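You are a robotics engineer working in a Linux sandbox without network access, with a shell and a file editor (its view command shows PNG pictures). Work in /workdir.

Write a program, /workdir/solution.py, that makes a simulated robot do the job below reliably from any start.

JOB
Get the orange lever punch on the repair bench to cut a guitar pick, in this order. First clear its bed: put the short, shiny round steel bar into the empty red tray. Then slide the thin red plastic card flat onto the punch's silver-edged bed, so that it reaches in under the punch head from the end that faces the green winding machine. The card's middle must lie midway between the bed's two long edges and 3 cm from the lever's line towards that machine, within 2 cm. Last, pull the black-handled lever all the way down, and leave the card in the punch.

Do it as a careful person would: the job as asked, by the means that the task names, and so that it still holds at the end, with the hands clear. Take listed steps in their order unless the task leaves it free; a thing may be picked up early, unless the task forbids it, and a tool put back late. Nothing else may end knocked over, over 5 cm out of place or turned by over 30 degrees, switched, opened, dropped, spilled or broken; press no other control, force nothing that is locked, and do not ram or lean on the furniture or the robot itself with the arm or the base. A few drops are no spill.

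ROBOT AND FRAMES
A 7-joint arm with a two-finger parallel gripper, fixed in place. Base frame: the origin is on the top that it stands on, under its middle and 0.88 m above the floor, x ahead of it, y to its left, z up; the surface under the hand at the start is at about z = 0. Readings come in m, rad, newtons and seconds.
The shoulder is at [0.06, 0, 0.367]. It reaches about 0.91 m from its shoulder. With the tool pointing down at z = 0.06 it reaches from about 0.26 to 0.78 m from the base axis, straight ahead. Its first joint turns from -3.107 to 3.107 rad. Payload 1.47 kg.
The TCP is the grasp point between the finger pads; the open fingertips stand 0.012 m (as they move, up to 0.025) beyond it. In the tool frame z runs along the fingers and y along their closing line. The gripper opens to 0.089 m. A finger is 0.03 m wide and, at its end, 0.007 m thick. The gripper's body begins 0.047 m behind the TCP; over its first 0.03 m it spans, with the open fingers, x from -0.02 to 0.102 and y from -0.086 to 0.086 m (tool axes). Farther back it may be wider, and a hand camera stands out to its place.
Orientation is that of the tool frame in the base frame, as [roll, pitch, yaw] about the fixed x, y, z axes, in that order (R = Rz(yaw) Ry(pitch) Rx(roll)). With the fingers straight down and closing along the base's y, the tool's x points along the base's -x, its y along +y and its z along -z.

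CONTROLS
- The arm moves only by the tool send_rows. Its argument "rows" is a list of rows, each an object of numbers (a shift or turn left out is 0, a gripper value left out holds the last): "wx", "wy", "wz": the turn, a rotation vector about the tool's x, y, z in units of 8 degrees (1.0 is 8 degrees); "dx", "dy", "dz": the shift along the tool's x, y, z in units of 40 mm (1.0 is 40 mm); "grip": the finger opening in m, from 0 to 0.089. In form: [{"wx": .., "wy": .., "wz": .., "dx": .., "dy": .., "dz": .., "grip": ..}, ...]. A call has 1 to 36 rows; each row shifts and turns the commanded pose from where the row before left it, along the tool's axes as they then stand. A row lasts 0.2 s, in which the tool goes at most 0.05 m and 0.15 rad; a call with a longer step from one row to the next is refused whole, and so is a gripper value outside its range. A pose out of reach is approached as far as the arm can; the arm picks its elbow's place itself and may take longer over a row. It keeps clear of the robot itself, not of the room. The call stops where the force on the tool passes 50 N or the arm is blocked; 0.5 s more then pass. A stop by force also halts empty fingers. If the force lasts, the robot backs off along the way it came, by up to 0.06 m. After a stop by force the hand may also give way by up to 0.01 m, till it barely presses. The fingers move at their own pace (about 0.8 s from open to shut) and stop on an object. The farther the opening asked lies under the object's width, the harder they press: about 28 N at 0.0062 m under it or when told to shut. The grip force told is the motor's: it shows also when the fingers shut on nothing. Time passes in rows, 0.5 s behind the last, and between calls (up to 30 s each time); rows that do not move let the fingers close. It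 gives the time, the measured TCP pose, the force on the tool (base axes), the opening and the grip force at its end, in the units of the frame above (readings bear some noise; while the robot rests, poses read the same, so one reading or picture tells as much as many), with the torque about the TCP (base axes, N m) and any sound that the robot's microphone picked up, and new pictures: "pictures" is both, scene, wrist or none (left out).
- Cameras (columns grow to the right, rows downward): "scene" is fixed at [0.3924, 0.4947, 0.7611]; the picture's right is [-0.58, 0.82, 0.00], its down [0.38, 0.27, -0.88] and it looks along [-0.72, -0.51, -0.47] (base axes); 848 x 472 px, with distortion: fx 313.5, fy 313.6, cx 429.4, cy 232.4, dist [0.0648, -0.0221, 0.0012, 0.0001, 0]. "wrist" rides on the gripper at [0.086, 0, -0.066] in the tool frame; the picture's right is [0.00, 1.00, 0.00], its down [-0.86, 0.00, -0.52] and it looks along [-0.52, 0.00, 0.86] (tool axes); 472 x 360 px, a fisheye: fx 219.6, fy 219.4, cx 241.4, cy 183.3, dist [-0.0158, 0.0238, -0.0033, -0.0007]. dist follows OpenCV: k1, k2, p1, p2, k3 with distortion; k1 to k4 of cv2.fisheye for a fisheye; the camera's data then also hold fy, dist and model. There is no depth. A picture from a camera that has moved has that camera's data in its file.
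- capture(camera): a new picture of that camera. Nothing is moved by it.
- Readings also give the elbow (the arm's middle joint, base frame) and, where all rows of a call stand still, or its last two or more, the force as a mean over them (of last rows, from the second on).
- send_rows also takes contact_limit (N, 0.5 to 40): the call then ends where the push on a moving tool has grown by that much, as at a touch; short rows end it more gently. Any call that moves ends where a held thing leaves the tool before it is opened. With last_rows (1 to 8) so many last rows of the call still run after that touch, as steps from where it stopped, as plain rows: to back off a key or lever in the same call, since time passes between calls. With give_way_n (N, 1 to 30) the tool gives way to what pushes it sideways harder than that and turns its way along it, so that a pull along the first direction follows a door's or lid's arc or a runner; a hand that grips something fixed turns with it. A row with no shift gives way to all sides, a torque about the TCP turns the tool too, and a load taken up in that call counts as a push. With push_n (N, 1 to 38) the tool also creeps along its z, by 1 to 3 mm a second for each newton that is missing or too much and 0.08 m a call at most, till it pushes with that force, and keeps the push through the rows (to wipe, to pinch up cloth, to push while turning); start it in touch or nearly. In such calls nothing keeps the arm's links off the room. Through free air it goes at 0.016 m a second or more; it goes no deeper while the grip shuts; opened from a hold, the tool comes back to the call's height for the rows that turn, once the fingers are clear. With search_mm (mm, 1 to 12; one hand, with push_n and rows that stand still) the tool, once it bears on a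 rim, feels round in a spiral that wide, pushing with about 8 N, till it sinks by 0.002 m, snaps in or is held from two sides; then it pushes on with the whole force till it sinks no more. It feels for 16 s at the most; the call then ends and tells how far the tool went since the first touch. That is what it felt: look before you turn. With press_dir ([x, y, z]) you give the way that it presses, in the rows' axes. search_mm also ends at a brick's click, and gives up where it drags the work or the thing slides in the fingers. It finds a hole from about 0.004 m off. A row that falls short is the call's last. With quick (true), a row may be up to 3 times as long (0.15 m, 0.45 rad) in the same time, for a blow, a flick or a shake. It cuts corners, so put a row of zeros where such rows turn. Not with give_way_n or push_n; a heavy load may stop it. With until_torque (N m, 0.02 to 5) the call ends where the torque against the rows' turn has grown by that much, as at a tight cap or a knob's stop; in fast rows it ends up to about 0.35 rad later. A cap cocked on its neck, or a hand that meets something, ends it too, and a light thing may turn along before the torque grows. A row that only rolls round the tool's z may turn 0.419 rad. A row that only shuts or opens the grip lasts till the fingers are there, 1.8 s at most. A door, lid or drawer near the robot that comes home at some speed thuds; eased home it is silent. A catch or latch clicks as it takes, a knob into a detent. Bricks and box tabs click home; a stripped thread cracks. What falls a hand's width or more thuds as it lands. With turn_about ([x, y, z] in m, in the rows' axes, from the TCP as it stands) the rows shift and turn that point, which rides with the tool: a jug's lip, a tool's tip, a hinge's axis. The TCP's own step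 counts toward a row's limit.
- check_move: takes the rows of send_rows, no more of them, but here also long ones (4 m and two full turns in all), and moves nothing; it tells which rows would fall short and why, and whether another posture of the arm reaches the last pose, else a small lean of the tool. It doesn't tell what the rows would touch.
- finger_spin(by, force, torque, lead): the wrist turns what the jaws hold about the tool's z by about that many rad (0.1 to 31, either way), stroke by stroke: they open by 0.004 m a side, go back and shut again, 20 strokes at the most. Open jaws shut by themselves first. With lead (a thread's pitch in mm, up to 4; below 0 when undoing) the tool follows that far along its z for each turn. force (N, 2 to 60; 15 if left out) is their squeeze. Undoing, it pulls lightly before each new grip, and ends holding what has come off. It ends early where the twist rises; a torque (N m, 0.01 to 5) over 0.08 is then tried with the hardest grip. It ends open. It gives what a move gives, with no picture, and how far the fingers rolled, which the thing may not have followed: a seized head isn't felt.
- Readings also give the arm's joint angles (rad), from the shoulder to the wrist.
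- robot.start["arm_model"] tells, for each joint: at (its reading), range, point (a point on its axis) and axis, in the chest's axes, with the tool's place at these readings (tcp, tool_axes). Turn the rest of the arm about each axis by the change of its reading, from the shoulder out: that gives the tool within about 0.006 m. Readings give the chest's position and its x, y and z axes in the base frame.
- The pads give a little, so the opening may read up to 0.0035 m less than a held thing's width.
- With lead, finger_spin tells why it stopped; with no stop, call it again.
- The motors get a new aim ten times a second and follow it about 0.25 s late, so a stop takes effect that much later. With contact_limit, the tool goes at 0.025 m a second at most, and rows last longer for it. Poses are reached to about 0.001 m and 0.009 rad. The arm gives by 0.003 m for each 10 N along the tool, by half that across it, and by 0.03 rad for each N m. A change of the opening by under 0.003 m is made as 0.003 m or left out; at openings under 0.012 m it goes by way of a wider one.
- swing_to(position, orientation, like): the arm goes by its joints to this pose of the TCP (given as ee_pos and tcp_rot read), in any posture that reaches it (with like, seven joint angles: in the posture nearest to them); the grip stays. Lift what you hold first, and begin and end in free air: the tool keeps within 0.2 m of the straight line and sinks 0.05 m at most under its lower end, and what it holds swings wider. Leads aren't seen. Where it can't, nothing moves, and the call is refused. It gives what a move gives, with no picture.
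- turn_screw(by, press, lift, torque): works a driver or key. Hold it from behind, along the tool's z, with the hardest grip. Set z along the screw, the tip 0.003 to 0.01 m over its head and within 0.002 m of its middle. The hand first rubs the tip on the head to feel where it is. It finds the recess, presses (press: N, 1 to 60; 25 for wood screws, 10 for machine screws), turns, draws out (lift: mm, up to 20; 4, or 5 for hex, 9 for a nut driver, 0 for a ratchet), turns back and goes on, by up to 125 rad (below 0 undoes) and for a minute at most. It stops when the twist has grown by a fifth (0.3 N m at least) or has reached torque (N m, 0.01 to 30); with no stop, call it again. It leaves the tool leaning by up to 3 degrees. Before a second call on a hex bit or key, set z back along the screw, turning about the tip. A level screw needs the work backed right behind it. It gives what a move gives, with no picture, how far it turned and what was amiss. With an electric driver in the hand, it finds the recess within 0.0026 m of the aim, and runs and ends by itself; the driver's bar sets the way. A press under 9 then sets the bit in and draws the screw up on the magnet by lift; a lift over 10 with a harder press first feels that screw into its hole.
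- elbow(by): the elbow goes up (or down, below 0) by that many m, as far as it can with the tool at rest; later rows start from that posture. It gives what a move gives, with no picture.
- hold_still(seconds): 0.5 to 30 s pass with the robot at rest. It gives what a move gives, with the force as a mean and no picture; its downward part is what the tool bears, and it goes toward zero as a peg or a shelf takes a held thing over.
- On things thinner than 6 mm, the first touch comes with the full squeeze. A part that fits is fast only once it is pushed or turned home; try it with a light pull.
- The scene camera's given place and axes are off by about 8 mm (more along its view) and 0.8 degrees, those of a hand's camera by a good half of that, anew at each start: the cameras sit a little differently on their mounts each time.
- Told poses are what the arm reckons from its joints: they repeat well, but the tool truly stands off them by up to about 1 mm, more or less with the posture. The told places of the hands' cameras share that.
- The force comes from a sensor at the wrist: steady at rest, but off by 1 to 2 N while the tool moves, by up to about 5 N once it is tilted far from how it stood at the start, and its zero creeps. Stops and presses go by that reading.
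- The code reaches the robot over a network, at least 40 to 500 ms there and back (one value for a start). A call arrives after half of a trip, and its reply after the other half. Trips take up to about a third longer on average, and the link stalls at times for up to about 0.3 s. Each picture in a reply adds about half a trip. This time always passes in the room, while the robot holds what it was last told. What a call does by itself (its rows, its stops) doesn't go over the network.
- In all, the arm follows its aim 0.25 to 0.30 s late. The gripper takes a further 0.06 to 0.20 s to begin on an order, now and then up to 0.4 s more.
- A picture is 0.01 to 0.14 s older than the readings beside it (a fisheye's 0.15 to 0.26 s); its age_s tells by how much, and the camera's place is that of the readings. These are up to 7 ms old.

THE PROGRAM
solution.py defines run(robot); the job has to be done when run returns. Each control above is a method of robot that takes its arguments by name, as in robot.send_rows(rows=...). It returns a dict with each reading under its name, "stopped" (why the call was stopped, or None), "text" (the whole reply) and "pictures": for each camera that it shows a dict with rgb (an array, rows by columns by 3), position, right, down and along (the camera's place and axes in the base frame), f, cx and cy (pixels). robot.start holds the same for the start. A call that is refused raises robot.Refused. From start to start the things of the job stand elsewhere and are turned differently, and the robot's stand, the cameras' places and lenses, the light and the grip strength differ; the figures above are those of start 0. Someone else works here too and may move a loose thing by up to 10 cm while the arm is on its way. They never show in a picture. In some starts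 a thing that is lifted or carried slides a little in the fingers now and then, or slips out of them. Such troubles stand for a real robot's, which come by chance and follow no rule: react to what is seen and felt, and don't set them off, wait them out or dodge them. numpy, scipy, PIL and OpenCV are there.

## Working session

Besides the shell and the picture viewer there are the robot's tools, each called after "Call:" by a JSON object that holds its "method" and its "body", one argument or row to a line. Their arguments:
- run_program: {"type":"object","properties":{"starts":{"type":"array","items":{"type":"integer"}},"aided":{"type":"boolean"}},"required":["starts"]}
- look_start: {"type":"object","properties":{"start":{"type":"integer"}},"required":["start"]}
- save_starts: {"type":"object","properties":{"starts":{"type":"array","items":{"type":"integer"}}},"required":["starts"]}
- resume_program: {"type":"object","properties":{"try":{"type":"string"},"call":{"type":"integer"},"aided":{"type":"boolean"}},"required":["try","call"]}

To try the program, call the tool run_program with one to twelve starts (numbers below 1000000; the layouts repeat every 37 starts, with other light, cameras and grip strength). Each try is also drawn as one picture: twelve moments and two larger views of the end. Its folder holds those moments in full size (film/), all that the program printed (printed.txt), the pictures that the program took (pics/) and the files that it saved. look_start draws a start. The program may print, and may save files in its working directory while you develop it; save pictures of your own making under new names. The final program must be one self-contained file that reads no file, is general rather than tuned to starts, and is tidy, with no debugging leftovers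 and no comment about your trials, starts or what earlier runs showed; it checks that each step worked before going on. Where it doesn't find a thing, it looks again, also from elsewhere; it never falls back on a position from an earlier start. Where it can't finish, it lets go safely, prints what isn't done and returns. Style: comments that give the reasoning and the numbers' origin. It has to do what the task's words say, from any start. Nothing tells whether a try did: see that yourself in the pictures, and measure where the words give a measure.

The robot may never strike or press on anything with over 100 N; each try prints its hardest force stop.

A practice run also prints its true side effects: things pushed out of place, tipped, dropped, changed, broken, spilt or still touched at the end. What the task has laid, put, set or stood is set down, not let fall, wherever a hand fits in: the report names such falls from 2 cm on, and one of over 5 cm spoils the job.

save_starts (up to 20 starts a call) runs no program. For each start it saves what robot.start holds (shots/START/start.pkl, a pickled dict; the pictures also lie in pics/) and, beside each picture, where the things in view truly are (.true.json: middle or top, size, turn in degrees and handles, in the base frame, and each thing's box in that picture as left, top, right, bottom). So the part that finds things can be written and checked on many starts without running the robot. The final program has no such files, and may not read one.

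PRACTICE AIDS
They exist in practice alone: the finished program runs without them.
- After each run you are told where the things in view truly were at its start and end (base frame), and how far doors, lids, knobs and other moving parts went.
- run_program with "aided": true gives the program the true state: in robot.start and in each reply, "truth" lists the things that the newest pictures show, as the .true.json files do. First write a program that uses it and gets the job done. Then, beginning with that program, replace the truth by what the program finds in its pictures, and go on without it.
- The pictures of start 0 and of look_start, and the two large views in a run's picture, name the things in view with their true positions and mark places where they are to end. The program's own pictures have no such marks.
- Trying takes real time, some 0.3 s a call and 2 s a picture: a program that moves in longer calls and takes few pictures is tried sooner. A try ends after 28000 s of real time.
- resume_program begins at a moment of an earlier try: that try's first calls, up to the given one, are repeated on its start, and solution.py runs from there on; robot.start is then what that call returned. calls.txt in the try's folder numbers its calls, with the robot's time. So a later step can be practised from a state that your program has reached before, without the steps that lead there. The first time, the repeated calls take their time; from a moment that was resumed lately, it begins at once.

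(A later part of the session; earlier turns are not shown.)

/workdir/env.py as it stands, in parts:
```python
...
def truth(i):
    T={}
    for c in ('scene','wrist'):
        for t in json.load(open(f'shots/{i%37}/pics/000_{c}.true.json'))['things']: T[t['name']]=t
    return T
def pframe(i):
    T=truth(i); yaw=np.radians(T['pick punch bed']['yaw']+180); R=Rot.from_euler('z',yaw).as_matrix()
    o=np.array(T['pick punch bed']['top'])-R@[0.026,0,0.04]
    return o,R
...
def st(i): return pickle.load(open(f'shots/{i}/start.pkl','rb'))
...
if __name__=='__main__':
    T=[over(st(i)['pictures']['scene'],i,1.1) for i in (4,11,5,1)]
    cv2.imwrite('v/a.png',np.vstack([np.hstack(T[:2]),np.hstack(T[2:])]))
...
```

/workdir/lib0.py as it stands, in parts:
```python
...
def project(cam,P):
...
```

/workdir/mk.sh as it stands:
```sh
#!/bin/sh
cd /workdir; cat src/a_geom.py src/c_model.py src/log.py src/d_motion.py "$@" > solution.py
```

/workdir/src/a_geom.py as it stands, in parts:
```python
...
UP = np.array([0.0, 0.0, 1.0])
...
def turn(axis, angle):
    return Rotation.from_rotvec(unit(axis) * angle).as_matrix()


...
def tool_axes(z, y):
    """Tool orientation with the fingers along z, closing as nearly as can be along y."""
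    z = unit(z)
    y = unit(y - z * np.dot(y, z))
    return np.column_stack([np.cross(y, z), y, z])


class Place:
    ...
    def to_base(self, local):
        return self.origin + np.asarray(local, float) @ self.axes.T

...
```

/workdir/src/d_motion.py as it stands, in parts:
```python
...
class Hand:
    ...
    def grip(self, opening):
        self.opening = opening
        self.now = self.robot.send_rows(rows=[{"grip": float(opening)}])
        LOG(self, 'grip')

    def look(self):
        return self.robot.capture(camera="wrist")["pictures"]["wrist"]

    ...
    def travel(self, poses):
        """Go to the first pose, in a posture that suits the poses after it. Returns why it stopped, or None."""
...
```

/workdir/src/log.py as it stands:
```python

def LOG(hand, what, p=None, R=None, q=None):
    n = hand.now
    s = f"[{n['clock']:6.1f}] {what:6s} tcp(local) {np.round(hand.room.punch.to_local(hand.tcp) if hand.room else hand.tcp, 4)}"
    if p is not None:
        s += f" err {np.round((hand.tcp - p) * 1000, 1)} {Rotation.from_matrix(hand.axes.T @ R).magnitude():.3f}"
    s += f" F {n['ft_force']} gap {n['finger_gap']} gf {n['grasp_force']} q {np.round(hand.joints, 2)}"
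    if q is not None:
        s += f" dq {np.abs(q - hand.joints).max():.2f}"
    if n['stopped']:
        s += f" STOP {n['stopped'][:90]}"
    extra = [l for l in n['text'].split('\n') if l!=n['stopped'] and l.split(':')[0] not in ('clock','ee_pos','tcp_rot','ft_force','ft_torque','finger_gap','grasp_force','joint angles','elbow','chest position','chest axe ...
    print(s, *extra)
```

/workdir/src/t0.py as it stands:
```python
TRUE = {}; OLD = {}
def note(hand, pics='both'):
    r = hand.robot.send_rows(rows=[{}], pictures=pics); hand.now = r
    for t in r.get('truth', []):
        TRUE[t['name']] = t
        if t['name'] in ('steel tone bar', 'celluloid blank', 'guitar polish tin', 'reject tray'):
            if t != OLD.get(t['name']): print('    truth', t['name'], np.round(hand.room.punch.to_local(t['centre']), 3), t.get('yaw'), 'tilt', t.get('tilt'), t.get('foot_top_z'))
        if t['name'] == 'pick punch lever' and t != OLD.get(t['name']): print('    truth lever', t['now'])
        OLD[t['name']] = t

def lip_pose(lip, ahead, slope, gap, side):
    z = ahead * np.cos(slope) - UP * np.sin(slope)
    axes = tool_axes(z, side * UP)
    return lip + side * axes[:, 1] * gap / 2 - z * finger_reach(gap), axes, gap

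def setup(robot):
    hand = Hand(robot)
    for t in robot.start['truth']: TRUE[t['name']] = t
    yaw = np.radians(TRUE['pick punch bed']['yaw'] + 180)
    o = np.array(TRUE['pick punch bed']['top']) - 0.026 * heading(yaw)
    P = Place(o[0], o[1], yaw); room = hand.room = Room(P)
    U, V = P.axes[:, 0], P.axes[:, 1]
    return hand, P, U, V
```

Call:
{"method": "run_program", "body": {
  "starts": [4],
  "aided": true
}}

```text
start 4: the program ran to its end; ended at 147 s after 90 calls; force stops 0; side effects: winder crank was changed; picture: runs/009_start4/film.png
truly, at the start (base frame, m): steel tone bar middle [0.273, -0.436, 0.05], turned -14.0 degrees; reject tray middle [0.424, -0.078, 0.015], turned 82.0 degrees; celluloid blank middle [0.1, -0.2, 0.022], turned -90.0 degrees; pick punch bed top [0.266, -0.44, 0.04], turned 180.0 degrees; pick punch lever middle [0.24, -0.385, 0.155], turned to -0.0 degrees (shut 0.0, open 27.0); pickup winder crank middle [0.478, -0.43, 0.122], turned to 0.0 degrees (shut 0.0, open 360.0)
truly, at the end (base frame, m): steel tone bar middle [0.425, -0.078, 0.014], turned -14.0 degrees; reject tray middle [0.424, -0.078, 0.015], turned 82.0 degrees; celluloid blank middle [0.258, -0.441, 0.041], turned 0.0 degrees; pick punch bed top [0.266, -0.44, 0.04], turned 180.0 degrees; pick punch lever middle [0.24, -0.385, 0.155], turned to -0.0 degrees (shut 0.0, open 27.0); guitar polish tin middle [0.1, -0.202, 0.011], turned -90.0 degrees; pickup winder crank middle [0.478, -0.401, 0.103], turned to -66.7 degrees (shut 0.0, open 360.0); sponge middle [0.44, -0.22, 0.016]; felt dauber middle [0.39, 0.045, 0.029], turned -90.0 degrees; pickup bobbin middle [0.618, -0.42, 0.1], turned to -675.5 degrees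 (shut 0.0, open 360.0)
truly, parts that move: pick punch lever turns from 0 (shut) to 27 (open) degrees: -0 at the start, -0 to 25.6 on the way, -0 at the end; pickup winder crank turns from 0 (shut) to 360 (open) degrees: 0 at the start, -66.7 to 0 on the way, -66.7 at the end; pickup bobbin turns from 0 (shut) to 360 (open) degrees: -0 at the start, -675.5 to -0 on the way, -675.5 at the end; guitar tuner power switch turns from 0 (shut) to 24 (open) degrees: -0 at the start, -0 to -0 on the way, -0 at the end; turntable start button slides from 0 (shut) to 3 (open) mm: -0 at the start, -0 to -0 on the way, -0 at the end
, -0.2, 6.4] gap 0.0253 gf 28.0 q [-1.32  0.1   0.21  2.38  0.18  1.01  0.34]
    truth lever 2.4
[ 114.7] follow tcp(local) [-1.000e-04  1.511e-01  1.632e-01] err [-0.1 -0.5  2.8] 0.006 F [0.9, -0.3, 6.2] gap 0.0253 gf 27.7 q [-1.31  0.09  0.21  2.44  0.17  0.92  0.35]
    truth lever 5.3
[ 117.3] follow tcp(local) [-0.      0.1528  0.1467] err [-0.  -0.3  3.3] 0.006 F [-1.3, 2.8, 8.6] gap 0.0253 gf 27.6 q [-1.29  0.08  0.21  2.51  0.15  0.78  0.38]
    truth lever 9.2
[ 120.0] follow tcp(local) [0.0003 0.1534 0.1305] err [ 0.3 -0.1  4. ] 0.005 F [-1.3, 3.3, 10.6] gap 0.0253 gf 27.5 q [-1.27  0.09  0.22  2.58  0.13  0.65  0.41]
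    truth lever 13.0
[ 122.5] follow tcp(local) [1.000e-04 1.528e-01 1.139e-01] err [0.1 0.2 4.4] 0.001 F [-1.6, 4.0, 12.0] gap 0.0253 gf 28.4 q [-1.25  0.11  0.21  2.64  0.08  0.5   0.46]
    truth lever 16.9
[ 124.8] follow tcp(local) [1.000e-04 1.516e-01 1.014e-01] err [0.1 0.4 4.6] 0.002 F [-1.3, 5.5, 13.2] gap 0.0253 gf 28.2 q [-1.22  0.14  0.19  2.67  0.02  0.39  0.52]
    truth lever 19.8
[ 127.1] follow tcp(local) [1.000e-04 1.505e-01 9.330e-02] err [0.1 0.6 4.9] 0.002 F [-2.7, 5.9, 14.0] gap 0.0253 gf 27.6 q [-1.2   0.16  0.16  2.69 -0.04  0.31  0.58]
    truth lever 21.7
[ 129.4] follow tcp(local) [0.0003 0.1491 0.0851] err [0.3 0.8 5. ] 0.003 F [-3.2, 6.0, 15.4] gap 0.0253 gf 27.9 q [-1.22  0.19  0.17  2.71 -0.16  0.24  0.68]
    truth lever 23.7
[ 131.6] follow tcp(local) [0.0003 0.1485 0.0814] err [0.3 1.1 5.5] 0.001 F [-2.9, 4.9, 15.1] gap 0.0253 gf 28.3 q [-1.19  0.21  0.14  2.71 -0.2   0.21  0.71]
    truth lever 24.6
[ 133.7] follow tcp(local) [1.000e-04 1.475e-01 7.730e-02] err [0.1 1.1 5.5] 0.003 F [-3.1, 5.2, 15.3] gap 0.0253 gf 28.4 q [-1.15  0.22  0.1   2.72 -0.25  0.17  0.75]
    truth lever 25.5
[ 135.8] follow tcp(local) [-1.000e-04  1.468e-01  7.450e-02] err [-0.1  1.4  6.8] 0.004 F [-2.1, 7.6, 18.3] gap 0.0271 gf 26.2 q [-1.1   0.23  0.04  2.72 -0.3   0.14  0.8 ]
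    truth lever 20.5
[ 137.9] follow tcp(local) [-0.      0.145   0.0681] err [-0.   0.8  4.5] 0.001 F [-1.7, 4.2, 14.1] gap 0.0156 gf 23.9 q [-1.05  0.26 -0.02  2.72 -0.34  0.1   0.84]
    truth lever 21.5
[ 141.0] grip   tcp(local) [0.0004 0.1448 0.0723] F [-2.2, 2.5, 12.8] gap 0.06 gf 0.0 q [-1.07  0.24  0.    2.73 -0.32  0.11  0.82]
    truth lever 20.5
[ 145.3] follow tcp(local) [-2.000e-04  1.524e-01  2.262e-01] err [-0.2 -0.5 -0.4] 0.003 F [0.3, -0.1, -0.4] gap 0.06 gf 0.1 q [-1.09 -0.31  0.1   2.68  0.01  0.74  0.56]
    truth lever -0.0
```

```bash
cd /workdir && awk '/guitar polish tin \[-0.14   0.23/{f=1} f' runs/009_start4/printed.txt | cut -c1-210 | head -60; ls runs/009_start4/pics | grep wrist.png | tr '\n' ' '
```

```text
    truth guitar polish tin [-0.14   0.238  0.011] -90.0 tilt 0 [0.0, 0.021]
[  62.6] follow tcp(local) [-0.1387  0.1769  0.0677] err [ 0.3  0.8 -0.2] 0.002 F [0.8, 0.5, -0.5] gap 0.0012 gf 23.6 q [-1.35  0.93 -0.15  1.81  0.16  1.66  1.52]
    truth celluloid blank [-0.14   0.218  0.053] -89.0 tilt 19 [0.039, 0.068]
[  67.3] swing  tcp(local) [-0.1621  0.2018  0.1784] err [-0.2 -0.2  0.1] 0.003 F [0.8, 0.2, -0.5] gap 0.0012 gf 23.4 q [-1.31  0.58 -0.24  2.03  0.11  1.78  1.52] dq 0.02
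[  68.6] swing  tcp(local) [-0.1247  0.2352  0.2607] err [-0.2 -0.   0.8] 0.004 F [0.7, 0.4, -0.4] gap 0.0012 gf 23.5 q [-1.24  0.34 -0.23  2.13  0.16  1.94  1.58] dq 0.05
[  70.0] swing  tcp(local) [-0.1013  0.1771  0.3295] err [ 0.7 -0.2  0.3] 0.006 F [0.8, 0.1, -0.4] gap 0.0012 gf 23.9 q [-1.16  0.29 -0.17  1.87  0.05  2.09  1.48] dq 0.03
[  72.2] swing  tcp(local) [0.0894 0.1154 0.3307] err [-0.4 -0.6  0.4] 0.003 F [0.4, -0.3, -0.2] gap 0.0012 gf 23.5 q [-0.74  0.42  0.02  1.52 -0.26  1.9   1.14] dq 0.03
[  73.9] swing  tcp(local) [ 0.1036 -0.0008  0.1485] err [-2.  -0.8 -0.1] 0.003 F [0.1, -0.4, -0.1] gap 0.0012 gf 23.9 q [-0.77  0.8  -0.03  1.46 -0.46  1.43  0.97] dq 0.04
    truth celluloid blank [ 0.078 -0.001  0.115] 1.0 tilt 50 [0.082, 0.149]
[  77.6] follow tcp(local) [ 0.0755 -0.0002  0.1237] err [-0.1 -0.2  0.1] 0.003 F [0.1, -0.7, -0.1] gap 0.0012 gf 23.8 q [-0.79  0.78 -0.05  1.57 -0.48  1.33  0.98]
[  80.5] follow tcp(local) [7.510e-02 1.000e-04 1.066e-01] err [-0.5  0.1  8. ] 0.004 F [0.3, -0.4, 0.4] gap 0.0012 gf 23.2 q [-0.79  0.81 -0.05  1.57 -0.48  1.31  1.  ] STOP stopped in row 11: the force on the
    truth celluloid blank [ 0.047 -0.001  0.073] 1.0 tilt 50 [0.04, 0.107]
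free length 0.06275207988411101
[  83.7] follow tcp(local) [ 0.0404 -0.0006  0.1071] err [-0.5 -0.6  0.4] 0.006 F [0.3, -1.1, 0.3] gap 0.0012 gf 23.8 q [-0.82  0.74 -0.07  1.7  -0.5   1.23  0.98]
    truth celluloid blank [ 0.013 -0.001  0.073] 1.0 tilt 50 [0.04, 0.107]
[  86.2] follow tcp(local) [ 0.0339 -0.0003  0.1135] err [ 0.2 -0.3 -0.1] 0.007 F [1.9, -1.9, -1.8] gap 0.02 gf 0.1 q [-0.83  0.71 -0.08  1.72 -0.5   1.22  0.97]
[  87.2] grip   tcp(local) [ 0.0338 -0.0002  0.1135] F [1.6, -2.6, -1.5] gap 0.02 gf 0.0 q [-0.83  0.71 -0.08  1.72 -0.5   1.22  0.97]
    truth celluloid blank [ 0.012 -0.001  0.073] 0.0 tilt 50 [0.04, 0.106]
[  90.6] follow tcp(local) [0.06   0.     0.0705] err [-0.1  0.   0. ] 0.006 F [0.2, -0.6, -0.3] gap 0.02 gf 0.1 q [-0.86  0.77 -0.05  1.73 -0.46  1.06  0.98]
    truth celluloid blank [ 0.019 -0.001  0.048] 0.0 tilt 9 [0.04, 0.055]
[  93.9] follow tcp(local) [ 0.0875 -0.0003  0.0754] err [-0.4 -0.3 -0.4] 0.005 F [0.1, -0.6, 0.0] gap 0.02 gf 0.1 q [-0.86  0.76 -0.03  1.71 -0.41  1.03  0.96]
    truth celluloid blank [ 0.018 -0.001  0.041] 0.0 tilt 0 [0.04, 0.041]
[  96.6] follow tcp(local) [0.0977 0.0004 0.127 ] err [-0.2  0.4  0.2] 0.005 F [0.1, -0.5, -0.3] gap 0.02 gf 0.0 q [-0.87  0.67  0.01  1.69 -0.4   1.14  0.94]
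[  99.7] swing  tcp(local) [ 8.040e-02 -1.000e-04  1.505e-01] err [ 0.4 -0.1  0.5] 0.006 F [0.4, -0.2, -0.3] gap 0.02 gf 0.0 q [-1.2   0.4   0.17  2.07 -0.11  0.68 -0.96] dq 0.04
[ 102.6] grip   tcp(local) [ 8.040e-02 -1.000e-04  1.503e-01] F [0.3, -0.2, -0.3] gap 0.06 gf 0.0 q [-1.2   0.4   0.17  2.07 -0.11  0.68 -0.96]
[ 104.5] swing  tcp(local) [0.0919 0.0388 0.2076] err [ 0.4 -0.3  0.2] 0.002 F [0.1, 0.0, -0.5] gap 0.06 gf 0.0 q [-1.2   0.3   0.21  2.01  0.01  0.97 -0.49] dq 0.03
[ 106.4] swing  tcp(local) [-0.0004  0.1121  0.2625] err [-0.4  0.4 -0.2] 0.005 F [0.6, -0.1, -0.3] gap 0.06 gf 0.0 q [-1.37  0.07  0.2   2.13  0.16  1.34  0.34] dq 0.07
[ 109.6] follow tcp(local) [-0.      0.147   0.1855] err [-0.  -0.1  0. ] 0.006 F [0.4, 0.0, -0.2] gap 0.06 gf 0.0 q [-1.33  0.11  0.2   2.33  0.18  1.09  0.33]
[ 111.2] grip   tcp(local) [-1.000e-04  1.472e-01  1.854e-01] F [1.5, 0.2, 0.3] gap 0.0253 gf 27.8 q [-1.33  0.11  0.2   2.33  0.18  1.09  0.33]
[ 112.4] follow tcp(local) [-1.000e-04  1.492e-01  1.758e-01] err [-0.1 -0.5  2.8] 0.005 F [0.4, -0.2, 6.4] gap 0.0253 gf 28.0 q [-1.32  0.1   0.21  2.38  0.18  1.01  0.34]
    truth lever 2.4
[ 114.7] follow tcp(local) [-1.000e-04  1.511e-01  1.632e-01] err [-0.1 -0.5  2.8] 0.006 F [0.9, -0.3, 6.2] gap 0.0253 gf 27.7 q [-1.31  0.09  0.21  2.44  0.17  0.92  0.35]
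    truth lever 5.3
[ 117.3] follow tcp(local) [-0.      0.1528  0.1467] err [-0.  -0.3  3.3] 0.006 F [-1.3, 2.8, 8.6] gap 0.0253 gf 27.6 q [-1.29  0.08  0.21  2.51  0.15  0.78  0.38]
    truth lever 9.2
[ 120.0] follow tcp(local) [0.0003 0.1534 0.1305] err [ 0.3 -0.1  4. ] 0.005 F [-1.3, 3.3, 10.6] gap 0.0253 gf 27.5 q [-1.27  0.09  0.22  2.58  0.13  0.65  0.41]
    truth lever 13.0
[ 122.5] follow tcp(local) [1.000e-04 1.528e-01 1.139e-01] err [0.1 0.2 4.4] 0.001 F [-1.6, 4.0, 12.0] gap 0.0253 gf 28.4 q [-1.25  0.11  0.21  2.64  0.08  0.5   0.46]
    truth lever 16.9
[ 124.8] follow tcp(local) [1.000e-04 1.516e-01 1.014e-01] err [0.1 0.4 4.6] 0.002 F [-1.3, 5.5, 13.2] gap 0.0253 gf 28.2 q [-1.22  0.14  0.19  2.67  0.02  0.39  0.52]
    truth lever 19.8
[ 127.1] follow tcp(local) [1.000e-04 1.505e-01 9.330e-02] err [0.1 0.6 4.9] 0.002 F [-2.7, 5.9, 14.0] gap 0.0253 gf 27.6 q [-1.2   0.16  0.16  2.69 -0.04  0.31  0.58]
    truth lever 21.7
[ 129.4] follow tcp(local) [0.0003 0.1491 0.0851] err [0.3 0.8 5. ] 0.003 F [-3.2, 6.0, 15.4] gap 0.0253 gf 27.9 q [-1.22  0.19  0.17  2.71 -0.16  0.24  0.68]
    truth lever 23.7
[ 131.6] follow tcp(local) [0.0003 0.1485 0.0814] err [0.3 1.1 5.5] 0.001 F [-2.9, 4.9, 15.1] gap 0.0253 gf 28.3 q [-1.19  0.21  0.14  2.71 -0.2   0.21  0.71]
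    truth lever 24.6
[ 133.7] follow tcp(local) [1.000e-04 1.475e-01 7.730e-02] err [0.1 1.1 5.5] 0.003 F [-3.1, 5.2, 15.3] gap 0.0253 gf 28.4 q [-1.15  0.22  0.1   2.72 -0.25  0.17  0.75]
    truth lever 25.5
[ 135.8] follow tcp(local) [-1.000e-04  1.468e-01  7.450e-02] err [-0.1  1.4  6.8] 0.004 F [-2.1, 7.6, 18.3] gap 0.0271 gf 26.2 q [-1.1   0.23  0.04  2.72 -0.3   0.14  0.8 ]
    truth lever 20.5
[ 137.9] follow tcp(local) [-0.      0.145   0.0681] err [-0.   0.8  4.5] 0.001 F [-1.7, 4.2, 14.1] gap 0.0156 gf 23.9 q [-1.05  0.26 -0.02  2.72 -0.34  0.1   0.84]
    truth lever 21.5
[ 141.0] grip   tcp(local) [0.0004 0.1448 0.0723] F [-2.2, 2.5, 12.8] gap 0.06 gf 0.0 q [-1.07  0.24  0.    2.73 -0.32  0.11  0.82]
    truth lever 20.5
[ 145.3] follow tcp(local) [-2.000e-04  1.524e-01  2.262e-01] err [-0.2 -0.5 -0.4] 0.003 F [0.3, -0.1, -0.4] gap 0.06 gf 0.1 q [-1.09 -0.31  0.1   2.68  0.01  0.74  0.56]
    truth lever -0.0
000_wrist.png 005_wrist.png 011_wrist.png 013_wrist.png 019_wrist.png 032_wrist.png 037_wrist.png 040_wrist.png 042_wrist.png 049_wrist.png 052_wrist.png 054_wrist.png 057_wrist.png 059_wrist.png 061_wrist.png 064_wrist.png 069_wrist.png 073_wrist.png 076_wrist.png 078_wrist.png 081_wrist.png 083_wrist.png 085_wrist.png 088_wrist.png 090_wrist.png 092_wrist.png 094_wrist.png 097_wrist.png 099_wrist.png 101_wrist.png 103_wrist.png 
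```

View /workdir/runs/009_start4/film.png

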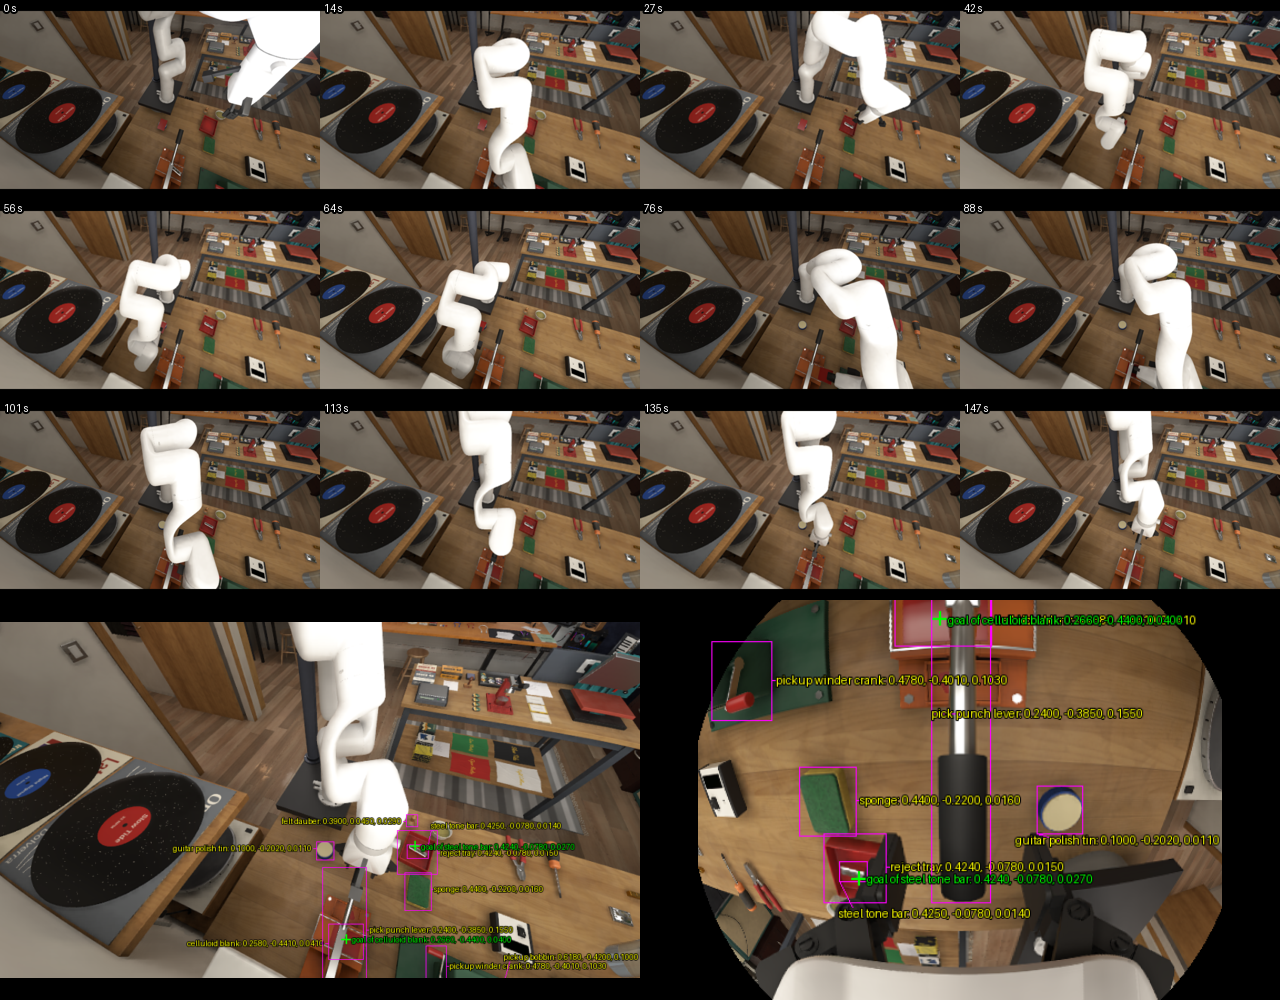

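```bash
cd /workdir && cat > c1.py <<'E'
from env import *
import matplotlib; matplotlib.use('Agg'); import matplotlib.pyplot as plt
E
python3 c1.py 2>&1 | tail -1
cat > c1.py <<'E'
from env import *
T=[]
for i in range(37):
    s=st(i); o,R=pframe(i); row=[]
    for c in ('scene','wrist'):
        cam=s['pictures'][c]
        X,Y=np.meshgrid(np.arange(-0.3,0.5,0.005),np.arange(0.5,-0.25,-0.005))
        P=o+np.stack([X,Y,0*X+0.02],-1)@R.T
        uv=project(cam,P.reshape(-1,3)).reshape(*X.shape,2).astype(np.float32)
        row.append(cv2.remap(cam['rgb'],uv[...,0],uv[...,1],cv2.INTER_LINEAR)[:,:,::-1])
    t=np.ascontiguousarray(np.hstack(row)); cv2.putText(t,str(i),(2,12),0,0.45,(0,255,255),1); T.append(t)
while len(T)%5: T.append(T[0]*0)
cv2.imwrite('v/a.png',np.vstack([np.hstack(T[k:k+5]) for k in range(0,len(T),5)]))
E
python3 c1.py
```

```text
ModuleNotFoundError: No module named 'matplotlib'
```

View /workdir/v/a.png

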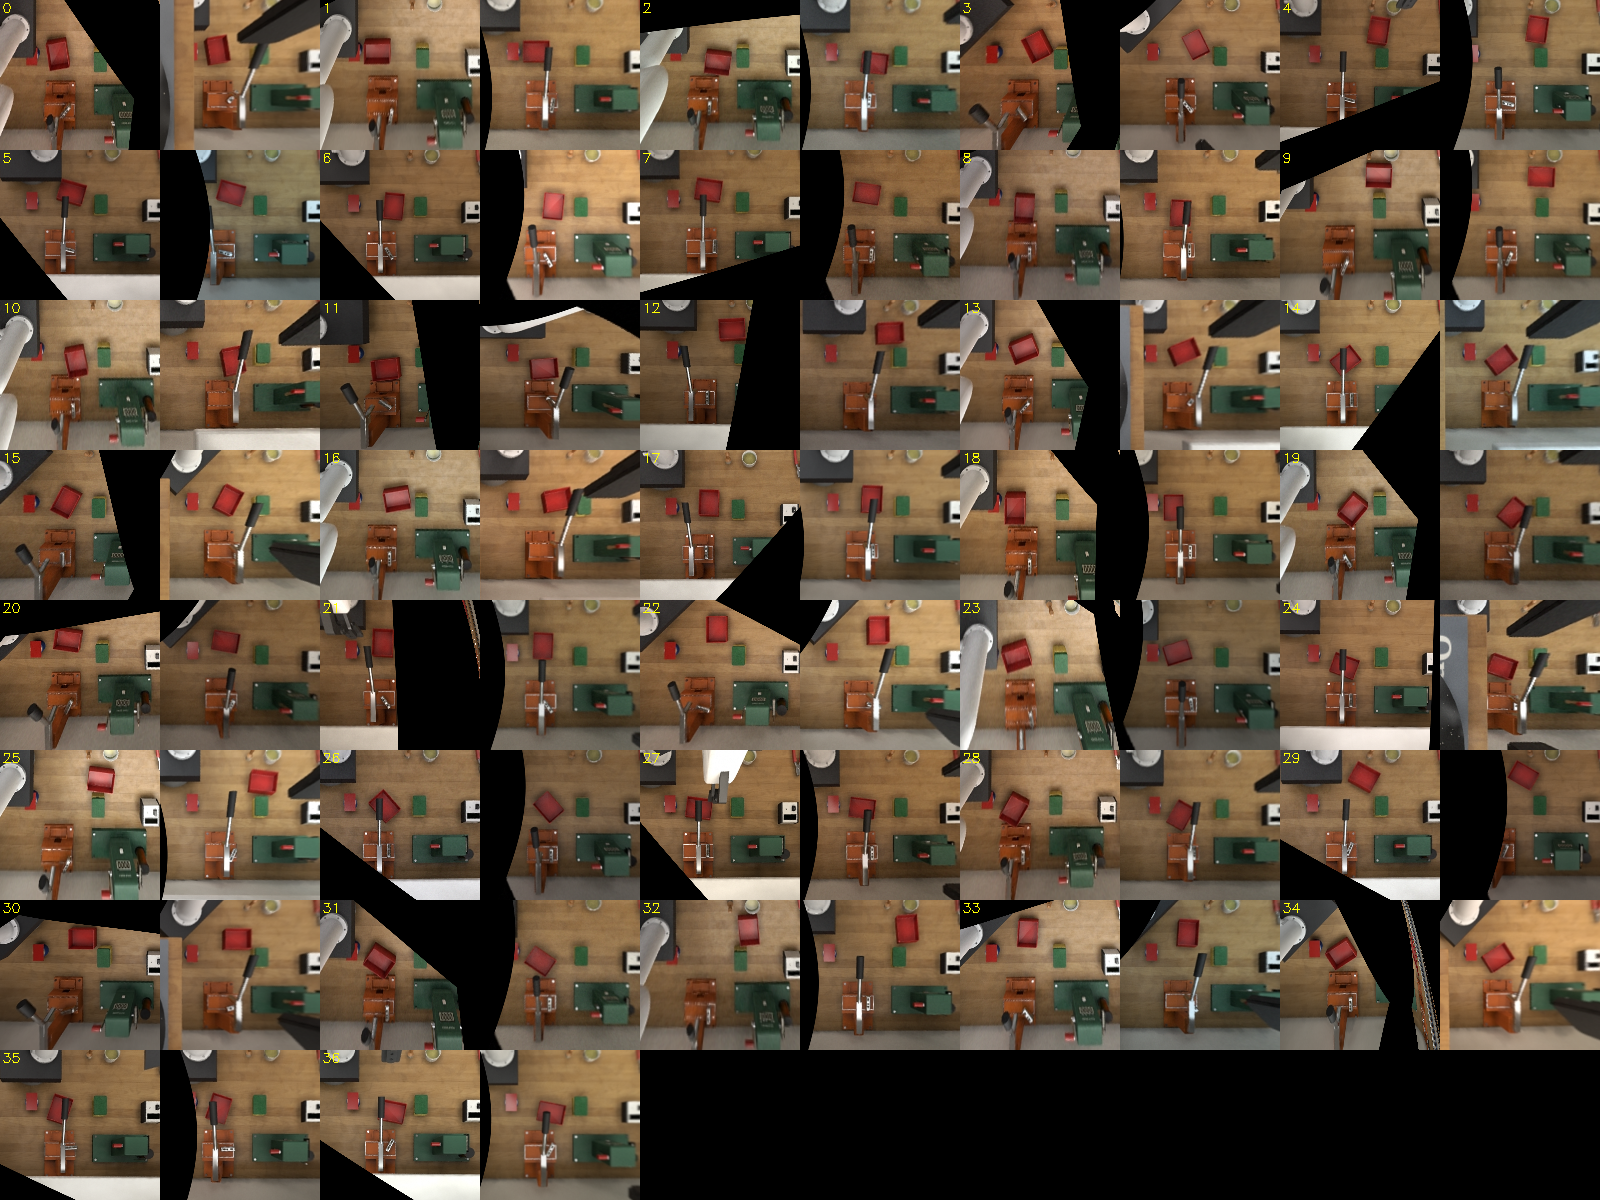

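```bash
cd /workdir && cat > c2.py <<'E'
from env import *
WOOD=np.array([150,112,72.])
def samp(cam,P):
    uv=project(cam,P); ok=(uv[:,0]>2)&(uv[:,0]<cam['rgb'].shape[1]-3)&(uv[:,1]>2)&(uv[:,1]<cam['rgb'].shape[0]-3)
    uv=np.round(uv[ok]).astype(int); c=cam['rgb'][uv[:,1],uv[:,0]].astype(float); return c[c.sum(1)>20]
def grid(x0,x1,y0,y1,z,n=20):
    X,Y=np.meshgrid(np.linspace(x0,x1,n),np.linspace(y0,y1,n)); return np.stack([X,Y,0*X+z],-1).reshape(-1,3)
def hsv(c): 
    h=cv2.cvtColor((c/255).astype(np.float32).reshape(-1,1,3),cv2.COLOR_RGB2HSV).reshape(-1,3); h[:,0]=(h[:,0]+180)%360-180; return h
res={}
for i in range(37):
    s=st(i); o,R=pframe(i); T=truth(i)
    for c in ('scene','wrist'):
        cam=s['pictures'][c]
        w=np.median(samp(cam,o+grid(-.2,.45,-.12,.5,0,40)@R.T),0)
        wg=np.median(samp(cam,grid(-.1,.7,-.6,.4,0,60)),0)
        g=WOOD/w
        out={'wood':w,'glob':wg/w*WOOD}
        for n,P in dict(orange=o+np.r_[grid(-.06,-.03,-.12,.08,.02),grid(.03,.06,-.12,.08,.02)]@R.T, green=o+grid(.18,.4,-.04,.06,.02)@R.T,
            tray=np.array(T['reject tray']['centre'])+grid(-.03,.03,-.03,.03,0), card=np.array(T['celluloid blank']['centre'])+grid(-.01,.01,-.01,.01,0),
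            w2=o+grid(.09,.15,-.12,.1,0)@R.T,w3=o+grid(.3,.4,.3,.4,0)@R.T).items():
            x=samp(cam,P)
            out[n]=np.median(x,0)*g if len(x)>20 else np.full(3,np.nan)
        for k,v in out.items(): res.setdefault((c,k),[]).append(v)
np.set_printoptions(precision=2,suppress=True,linewidth=160)
for k,v in res.items():
    h=hsv(np.array(v)); print(k,'H',np.nanpercentile(h[:,0],[0,10,50,90,100]),'S',np.nanpercentile(h[:,1],[0,10,50,90,100]),'V',np.nanpercentile(h[:,2],[0,50,100]))
E
python3 c2.py
```

```text
('scene', 'wood') H [19.59 23.14 27.27 29.51 31.82] S [0.4  0.45 0.49 0.53 0.58] V [0.36 0.47 0.6 ]
('scene', 'glob') H [28.45 29.7  31.72 37.23 45.56] S [0.4  0.44 0.47 0.52 0.53] V [0.51 0.56 0.64]
('scene', 'orange') H [20.13 20.48 23.21 26.76 32.5 ] S [0.64 0.67 0.71 0.76 0.78] V [0.43 0.51 0.61]
('scene', 'green') H [ 68.62 109.58 118.27 128.32 132.64] S [0.26 0.26 0.32 0.35 0.37] V [0.21 0.29 0.46]
('scene', 'tray') H [ 3.05  3.4   5.68  9.55 20.21] S [0.33 0.5  0.65 0.74 0.75] V [0.29 0.71 0.87]
('scene', 'card') H [ 3.03  3.23  4.71 43.23 79.63] S [0.09 0.15 0.67 0.85 0.88] V [0.27 0.67 0.79]
('scene', 'w2') H [29.79 31.45 33.54 36.2  45.25] S [0.47 0.49 0.52 0.57 0.58] V [0.41 0.5  0.58]
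('scene', 'w3') H [32.38 33.25 35.03 39.02 60.38] S [0.35 0.4  0.45 0.53 0.54] V [0.66 0.81 0.95]
('wrist', 'wood') H [20.69 24.66 28.12 30.82 33.33] S [0.32 0.43 0.48 0.53 0.55] V [0.38 0.49 0.71]
('wrist', 'glob') H [29.18 30.14 32.   37.32 51.24] S [0.4  0.44 0.47 0.48 0.48] V [0.49 0.54 0.61]
('wrist', 'orange') H [20.   20.46 22.61 24.46 27.22] S [0.63 0.65 0.68 0.72 0.75] V [0.45 0.51 0.61]
('wrist', 'green') H [ 76.03 102.13 112.14 120.04 129.3 ] S [0.2  0.26 0.28 0.32 0.36] V [0.18 0.27 0.34]
('wrist', 'tray') H [3.06 3.53 4.51 6.05 8.89] S [0.58 0.63 0.7  0.75 0.77] V [0.51 0.69 0.76]
('wrist', 'card') H [ 3.12  3.39  4.65 10.41 42.49] S [0.38 0.47 0.73 0.77 0.77] V [0.64 0.69 0.83]
('wrist', 'w2') H [30.06 31.34 32.97 38.57 49.9 ] S [0.38 0.44 0.48 0.51 0.53] V [0.46 0.51 0.64]
('wrist', 'w3') H [32.27 32.87 35.42 46.86 80.71] S [0.15 0.29 0.53 0.54 0.56] V [0.15 0.75 0.82]
```

```bash
cd /workdir && cat > src/t3.py <<'E'
def run(robot):
    hand, P, U, V = setup(robot)
    hand.grip(0.04)
    def view(p, R, gap=0.088):
        hand.travel([(P.to_base(p), R)])
        if abs(hand.opening - gap) > 0.003: hand.grip(gap)
        hand.look()
    view([0.07, 0.20, 0.28], tool_axes(turn(U, 0.25) @ -UP, U))
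    view([-0.09, 0.04, 0.22], tool_axes(-UP, V))
    view([0.09, 0.01, 0.20], tool_axes(-UP, -V))
    hand.grip(0.022)
    card = P.to_base([-0.14, 0.24, 0])
    lip = lambda back, z, slope, gap: lip_pose(card - back * V + z * UP, V, np.radians(slope), gap, 1)
    hand.travel([lip(0.03, 0.08, 42, 0.022), lip(0.06, 0.01, 33, 0.022)])
    hand.look()
E
./mk.sh src/t0.py src/t3.py
```

```text
(no output)
```

Call:
{"method": "run_program", "body": {
  "starts": [0,1,2,3,5,10,11,12,20,21,29,35],
  "aided": true
}}

```text
start 0: the program ran to its end; ended at 30 s after 17 calls; force stops 0; side effects: none; picture: runs/010_start0/film.png
truly, at the start (base frame, m): steel tone bar middle [0.273, -0.425, 0.052], turned 53.0 degrees; reject tray middle [0.229, -0.192, 0.015], turned -81.0 degrees; celluloid blank middle [0.1, -0.2, 0.022], turned -90.0 degrees; pick punch bed top [0.266, -0.44, 0.04], turned 180.0 degrees; pick punch lever middle [0.24, -0.385, 0.155], turned to -0.0 degrees (shut 0.0, open 27.0); vinyl record middle [-0.24, -0.44, 0.394], turned -90.0 degrees; empty record sleeve middle [-0.24, -0.44, 0.392], turned -90.0 degrees
truly, at the end (base frame, m): steel tone bar middle [0.273, -0.425, 0.052], turned 53.0 degrees; reject tray middle [0.229, -0.192, 0.015], turned -81.0 degrees; celluloid blank middle [0.1, -0.2, 0.022], turned -90.0 degrees; pick punch bed top [0.266, -0.44, 0.04], turned 180.0 degrees; pick punch lever middle [0.24, -0.385, 0.155], turned to -0.0 degrees (shut 0.0, open 27.0); guitar polish tin middle [0.1, -0.2, 0.011], turned -90.0 degrees; sponge middle [0.44, -0.22, 0.016]; felt dauber middle [0.39, 0.045, 0.029], turned -90.0 degrees; pickup winder crank middle [0.478, -0.43, 0.122], turned to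 0.0 degrees (shut 0.0, open 360.0)
truly, parts that move: pick punch lever turns from 0 (shut) to 27 (open) degrees: -0 at the start, -0 to -0 on the way, -0 at the end; pickup winder crank turns from 0 (shut) to 360 (open) degrees: 0 at the start, 0 to 0 on the way, 0 at the end; pickup winder zero button slides from 0 (shut) to 3 (open) mm: -0 at the start, -0 to -0 on the way, -0 at the end; pickup bobbin turns from 0 (shut) to 360 (open) degrees: -0 at the start, -0 to -0 on the way, -0 at the end
[   1.5] grip   tcp(local) [-0.271   0.0086  0.441 ] F [0.0, 0.0, 0.0] gap 0.0404 gf 0.1 q [-1.81 -0.13  0.03  1.86  0.    1.42  1.36]
[   4.5] swing  tcp(local) [-0.0635  0.0552  0.3574] err [ 0.3 -0.2 -0.5] 0.003 F [0.2, 0.0, 0.1] gap 0.0404 gf 0.1 q [-1.38 -0.17  0.05  2.12  0.09  1.29 -0.59] dq 0.08
[   7.5] swing  tcp(local) [0.0698 0.2004 0.2801] err [-0.2  0.4  0.1] 0.003 F [0.4, 0.0, 0.1] gap 0.0404 gf 0.0 q [-0.83 -0.21 -0.03  2.38  0.17  1.16 -2.52] dq 0.05
[   8.9] grip   tcp(local) [0.0699 0.2002 0.2803] F [0.4, -0.1, 0.1] gap 0.088 gf 0.1 q [-0.83 -0.21 -0.03  2.38  0.17  1.16 -2.52]
[  11.2] swing  tcp(local) [0.0493 0.137  0.3012] err [0.5 0.1 0.4] 0.003 F [0.4, -0.3, -0.1] gap 0.088 gf 0.0 q [-0.96 -0.18 -0.02  2.3   0.12  1.14 -1.36] dq 0.02
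[  15.6] swing  tcp(local) [-0.0903  0.0398  0.2198] err [-0.3 -0.2 -0.2] 0.004 F [0.2, -0.4, 0.0] gap 0.088 gf 0.0 q [-1.24 -0.04 -0.11  2.42 -0.    0.76  1.79] dq 0.16
[  18.1] swing  tcp(local) [-0.0182  0.0478  0.3226] err [0.1 0.2 0.3] 0.003 F [0.0, -0.2, 0.2] gap 0.088 gf 0.1 q [-1.07 -0.16 -0.09  2.23 -0.06  1.05  0.74] dq 0.06
[  20.0] swing  tcp(local) [0.0615 0.0398 0.2763] err [ 0.7 -0.1 -0.5] 0.008 F [0.2, -0.4, 0.1] gap 0.088 gf 0.1 q [-0.95  0.05 -0.07  2.14 -0.02  0.95 -0.26] dq 0.11
[  21.8] swing  tcp(local) [0.0897 0.01   0.1997] err [-0.3  0.  -0.3] 0.002 F [0.1, -0.3, -0.1] gap 0.088 gf 0.0 q [-1.07  0.29  0.06  2.06 -0.02  0.79 -1.  ] dq 0.00
[  23.5] grip   tcp(local) [0.0895 0.0101 0.1997] F [0.1, -0.5, 0.0] gap 0.0216 gf 0.0 q [-1.07  0.29  0.06  2.06 -0.02  0.79 -1.  ]
[  25.9] swing  tcp(local) [-0.0316  0.0441  0.2662] err [-0.4 -0.   0.2] 0.002 F [0.5, -0.2, 0.0] gap 0.0216 gf 0.0 q [-1.11  0.06 -0.09  2.13 -0.01  1.14 -0.52] dq 0.10
[  28.2] swing  tcp(local) [-0.1029  0.1377  0.2088] err [-0.1  0.1 -0.1] 0.002 F [0.5, -0.3, 0.8] gap 0.0216 gf 0.0 q [-1.23  0.13 -0.1   2.25  0.02  1.34  0.74] dq 0.07
[  29.9] swing  tcp(local) [-0.1398  0.1987  0.1047] err [ 0.2 -0.1 -0.2] 0.003 F [0.5, 0.0, 0.6] gap 0.0216 gf 0.1 q [-1.37  0.44 -0.1   2.31  0.12  1.24  1.58] dq 0.06

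start 1: the program ran to its end; ended at 36 s after 18 calls; force stops 0; side effects: none; picture: runs/010_start1/film.png
truly, at the start (base frame, m): steel tone bar middle [0.286, -0.461, 0.052], turned 80.0 degrees; reject tray middle [0.214, -0.199, 0.015], turned -180.0 degrees; celluloid blank middle [0.1, -0.2, 0.022], turned -90.0 degrees; pick punch bed top [0.266, -0.44, 0.04], turned -180.0 degrees; pick punch lever middle [0.24, -0.385, 0.155], turned to -0.0 degrees (shut 0.0, open 27.0); pickup winder crank middle [0.478, -0.43, 0.122], turned to 0.0 degrees (shut 0.0, open 360.0)
truly, at the end (base frame, m): steel tone bar middle [0.286, -0.461, 0.052], turned 80.0 degrees; reject tray middle [0.214, -0.199, 0.015], turned -180.0 degrees; celluloid blank middle [0.1, -0.2, 0.022], turned -90.0 degrees; pick punch bed top [0.266, -0.44, 0.04], turned -180.0 degrees; pick punch lever middle [0.24, -0.385, 0.155], turned to -0.0 degrees (shut 0.0, open 27.0); guitar polish tin middle [0.1, -0.2, 0.011], turned -90.0 degrees; sponge middle [0.44, -0.22, 0.016]; turntable start button middle [-0.252, -0.217, -0.042], slid to -0.0 (shut 0.0, open 0.003); felt dauber middle [0.39, 0.045, 0.029], turned -90.0 degrees; pickup winder crank middle [0.478, -0.43, 0.122], turned to 0.0 degrees (shut 0.0, open 360.0)
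truly, parts that move: pick punch lever turns from 0 (shut) to 27 (open) degrees: -0 at the start, -0 to -0 on the way, -0 at the end; pickup winder crank turns from 0 (shut) to 360 (open) degrees: 0 at the start, 0 to 0 on the way, 0 at the end; pickup bobbin turns from 0 (shut) to 360 (open) degrees: -0 at the start, -0 to -0 on the way, -0 at the end; pickup winder zero button slides from 0 (shut) to 3 (open) mm: -0 at the start, -0 to -0 on the way, -0 at the end; turntable start button slides from 0 (shut) to 3 (open) mm: -0 at the start, -0 to -0 on the way, -0 at the end
[   1.5] grip   tcp(local) [0.0132 0.0187 0.51  ] F [-0.1, -0.1, 0.1] gap 0.04 gf 0.1 q [-1.14 -0.01  0.    1.53  0.    1.62  2.  ]
[   5.1] swing  tcp(local) [0.0631 0.0942 0.3938] err [-0.3  0.2  0.2] 0.003 F [0.3, -0.3, 0.3] gap 0.04 gf 0.1 q [-0.97 -0.11 -0.04  1.96  0.08  1.39 -0.25] dq 0.00
[   8.7] swing  tcp(local) [0.0703 0.2007 0.2795] err [ 0.3  0.7 -0.5] 0.006 F [0.2, -0.2, -0.2] gap 0.04 gf 0.0 q [-0.7  -0.21 -0.16  2.38  0.14  1.16 -2.5 ] dq 0.09
[  10.3] grip   tcp(local) [0.0703 0.2005 0.2796] F [0.2, -0.2, -0.2] gap 0.0884 gf 0.1 q [-0.7  -0.21 -0.16  2.38  0.14  1.16 -2.5 ]
[  13.2] swing  tcp(local) [0.049  0.1363 0.301 ] err [-0.2 -0.7  0.5] 0.004 F [0.0, -0.3, 0.1] gap 0.0884 gf 0.0 q [-0.84 -0.19 -0.15  2.3   0.11  1.13 -1.34] dq 0.04
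[  16.6] swing  tcp(local) [-0.0169  0.1009  0.2619] err [-0.4  0.2 -0.4] 0.003 F [0.1, -0.1, -0.3] gap 0.0884 gf 0.0 q [-1.12 -0.17 -0.02  2.41  0.04  0.98  0.76] dq 0.05
[  18.8] swing  tcp(local) [-0.0903  0.04    0.2202] err [-0.3 -0.   0.2] 0.005 F [0.0, 0.1, 0.1] gap 0.0884 gf 0.0 q [-1.26 -0.04 -0.09  2.42  0.    0.76  1.79] dq 0.14
[  21.8] swing  tcp(local) [-0.0179  0.0478  0.3225] err [-0.1  0.3 -0. ] 0.002 F [0.0, 0.0, -0.1] gap 0.0884 gf 0.1 q [-1.09 -0.16 -0.07  2.23 -0.05  1.05  0.74] dq 0.05
[  23.9] swing  tcp(local) [0.0615 0.0398 0.2766] err [ 0.5 -0.1 -0.3] 0.003 F [0.0, -0.4, -0.2] gap 0.0884 gf 0.0 q [-0.97  0.04 -0.05  2.14 -0.02  0.95 -0.25] dq 0.10
[  25.8] swing  tcp(local) [0.0898 0.0105 0.1992] err [-0.2  0.5 -0.8] 0.006 F [0.1, -0.1, -0.4] gap 0.0884 gf 0.1 q [-1.06  0.29  0.05  2.06 -0.02  0.79 -1.  ] dq 0.01
[  28.1] grip   tcp(local) [0.0896 0.0104 0.1996] F [0.0, -0.2, -0.3] gap 0.022 gf 0.0 q [-1.06  0.29  0.05  2.07 -0.02  0.78 -1.  ]
[  30.5] swing  tcp(local) [-0.031   0.0434  0.2664] err [-0.1 -0.1  0. ] 0.003 F [0.3, -0.2, -0.4] gap 0.022 gf 0.0 q [-1.1   0.05 -0.1   2.13 -0.01  1.14 -0.52] dq 0.10
[  33.0] swing  tcp(local) [-0.1029  0.1372  0.209 ] err [-0.1 -0.   0.1] 0.004 F [0.5, -0.5, 0.2] gap 0.022 gf 0.1 q [-1.24  0.13 -0.09  2.25  0.02  1.34  0.75] dq 0.05
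[  34.9] swing  tcp(local) [-0.1405  0.199   0.1047] err [-0.5  0.2 -0.2] 0.008 F [0.2, -0.2, -0.1] gap 0.022 gf 0.0 q [-1.37  0.44 -0.1   2.31  0.12  1.24  1.58] dq 0.06

start 2: the program ran to its end; ended at 36 s after 17 calls; force stops 0; side effects: none; picture: runs/010_start2/film.png
truly, at the start (base frame, m): steel tone bar middle [0.228, -0.435, 0.052], turned 86.0 degrees; reject tray middle [0.263, -0.254, 0.015], turned -7.0 degrees; celluloid blank middle [0.05, -0.2, 0.022], turned -90.0 degrees; pick punch bed top [0.216, -0.44, 0.04], turned -180.0 degrees; pick punch lever middle [0.19, -0.385, 0.155], turned to -0.0 degrees (shut 0.0, open 27.0); pickup winder crank middle [0.428, -0.43, 0.122], turned to 0.0 degrees (shut 0.0, open 360.0)
truly, at the end (base frame, m): steel tone bar middle [0.228, -0.435, 0.052], turned 86.0 degrees; reject tray middle [0.263, -0.254, 0.015], turned -7.0 degrees; celluloid blank middle [0.05, -0.2, 0.022], turned -90.0 degrees; pick punch bed top [0.216, -0.44, 0.04], turned -180.0 degrees; pick punch lever middle [0.19, -0.385, 0.155], turned to -0.0 degrees (shut 0.0, open 27.0); guitar polish tin middle [0.05, -0.2, 0.011], turned -90.0 degrees; sponge middle [0.39, -0.22, 0.016]; turntable start button middle [-0.302, -0.217, -0.042], slid to -0.0 (shut 0.0, open 0.003); felt dauber middle [0.34, 0.045, 0.029], turned -90.0 degrees; pickup winder crank middle [0.428, -0.43, 0.122], turned to 0.0 degrees (shut 0.0, open 360.0)
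truly, parts that move: pick punch lever turns from 0 (shut) to 27 (open) degrees: -0 at the start, -0 to -0 on the way, -0 at the end; pickup winder crank turns from 0 (shut) to 360 (open) degrees: 0 at the start, 0 to 0 on the way, 0 at the end; pickup winder zero button slides from 0 (shut) to 3 (open) mm: -0 at the start, -0 to -0 on the way, -0 at the end; pickup bobbin turns from 0 (shut) to 360 (open) degrees: -0 at the start, -0 to -0 on the way, -0 at the end; turntable start button slides from 0 (shut) to 3 (open) mm: -0 at the start, -0 to -0 on the way, -0 at the end
[   1.5] grip   tcp(local) [0.0044 0.051  0.4964] F [0.0, 0.0, -0.1] gap 0.04 gf 0.1 q [-1.29 -0.2   0.04  1.77  0.01  1.57  1.9 ]
[   5.2] swing  tcp(local) [0.0513 0.1096 0.3864] err [-0.1  0.2 -0.1] 0.005 F [0.2, -0.1, 0.2] gap 0.04 gf 0.0 q [-1.02 -0.26 -0.08  2.13  0.05  1.38 -0.33] dq 0.03
[   8.7] swing  tcp(local) [0.0702 0.2002 0.2795] err [ 0.2  0.2 -0.5] 0.004 F [0.0, 0.0, 0.1] gap 0.04 gf 0.0 q [-0.79 -0.32 -0.17  2.48  0.1   1.18 -2.56] dq 0.01
[  10.3] grip   tcp(local) [0.0702 0.2    0.2796] F [0.3, -0.1, 0.2] gap 0.0875 gf 0.0 q [-0.79 -0.32 -0.17  2.48  0.1   1.18 -2.56]
[  13.3] swing  tcp(local) [0.0502 0.1371 0.3017] err [-0.2  0.3  0.2] 0.003 F [0.0, -0.1, 0.1] gap 0.0875 gf 0.1 q [-0.97 -0.28 -0.12  2.38  0.08  1.15 -1.43] dq 0.01
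[  16.7] swing  tcp(local) [-0.0155  0.1004  0.2628] err [-0.3  0.  -0.6] 0.003 F [0.1, 0.3, -0.1] gap 0.0875 gf 0.1 q [-1.24 -0.23 -0.02  2.46  0.03  0.99  0.66] dq 0.05
[  18.9] swing  tcp(local) [-0.0905  0.0397  0.2194] err [-0.5 -0.3 -0.6] 0.005 F [0.0, 0.1, 0.0] gap 0.0875 gf 0.1 q [-1.4  -0.06 -0.07  2.45 -0.    0.75  1.68] dq 0.12
[  22.2] swing  tcp(local) [-0.0181  0.0479  0.321 ] err [0.1 0.1 0. ] 0.004 F [0.0, -0.1, -0.1] gap 0.0875 gf 0.0 q [-1.2  -0.22 -0.07  2.3  -0.05  1.04  0.62] dq 0.06
[  24.3] swing  tcp(local) [0.0607 0.0401 0.2766] err [-0.1  0.1  0.5] 0.005 F [0.1, 0.0, 0.0] gap 0.0875 gf 0.0 q [-1.04 -0.04 -0.08  2.23 -0.03  0.93 -0.34] dq 0.12
[  26.2] swing  tcp(local) [0.0907 0.0099 0.1994] err [ 0.7 -0.1 -0.6] 0.006 F [0.2, 0.2, 0.3] gap 0.0875 gf 0.0 q [-1.15  0.22  0.05  2.16 -0.01  0.76 -1.09] dq 0.01
[  28.5] grip   tcp(local) [0.0903 0.01   0.1997] F [0.0, 0.3, 0.2] gap 0.0224 gf 0.1 q [-1.15  0.22  0.05  2.16 -0.01  0.76 -1.09]
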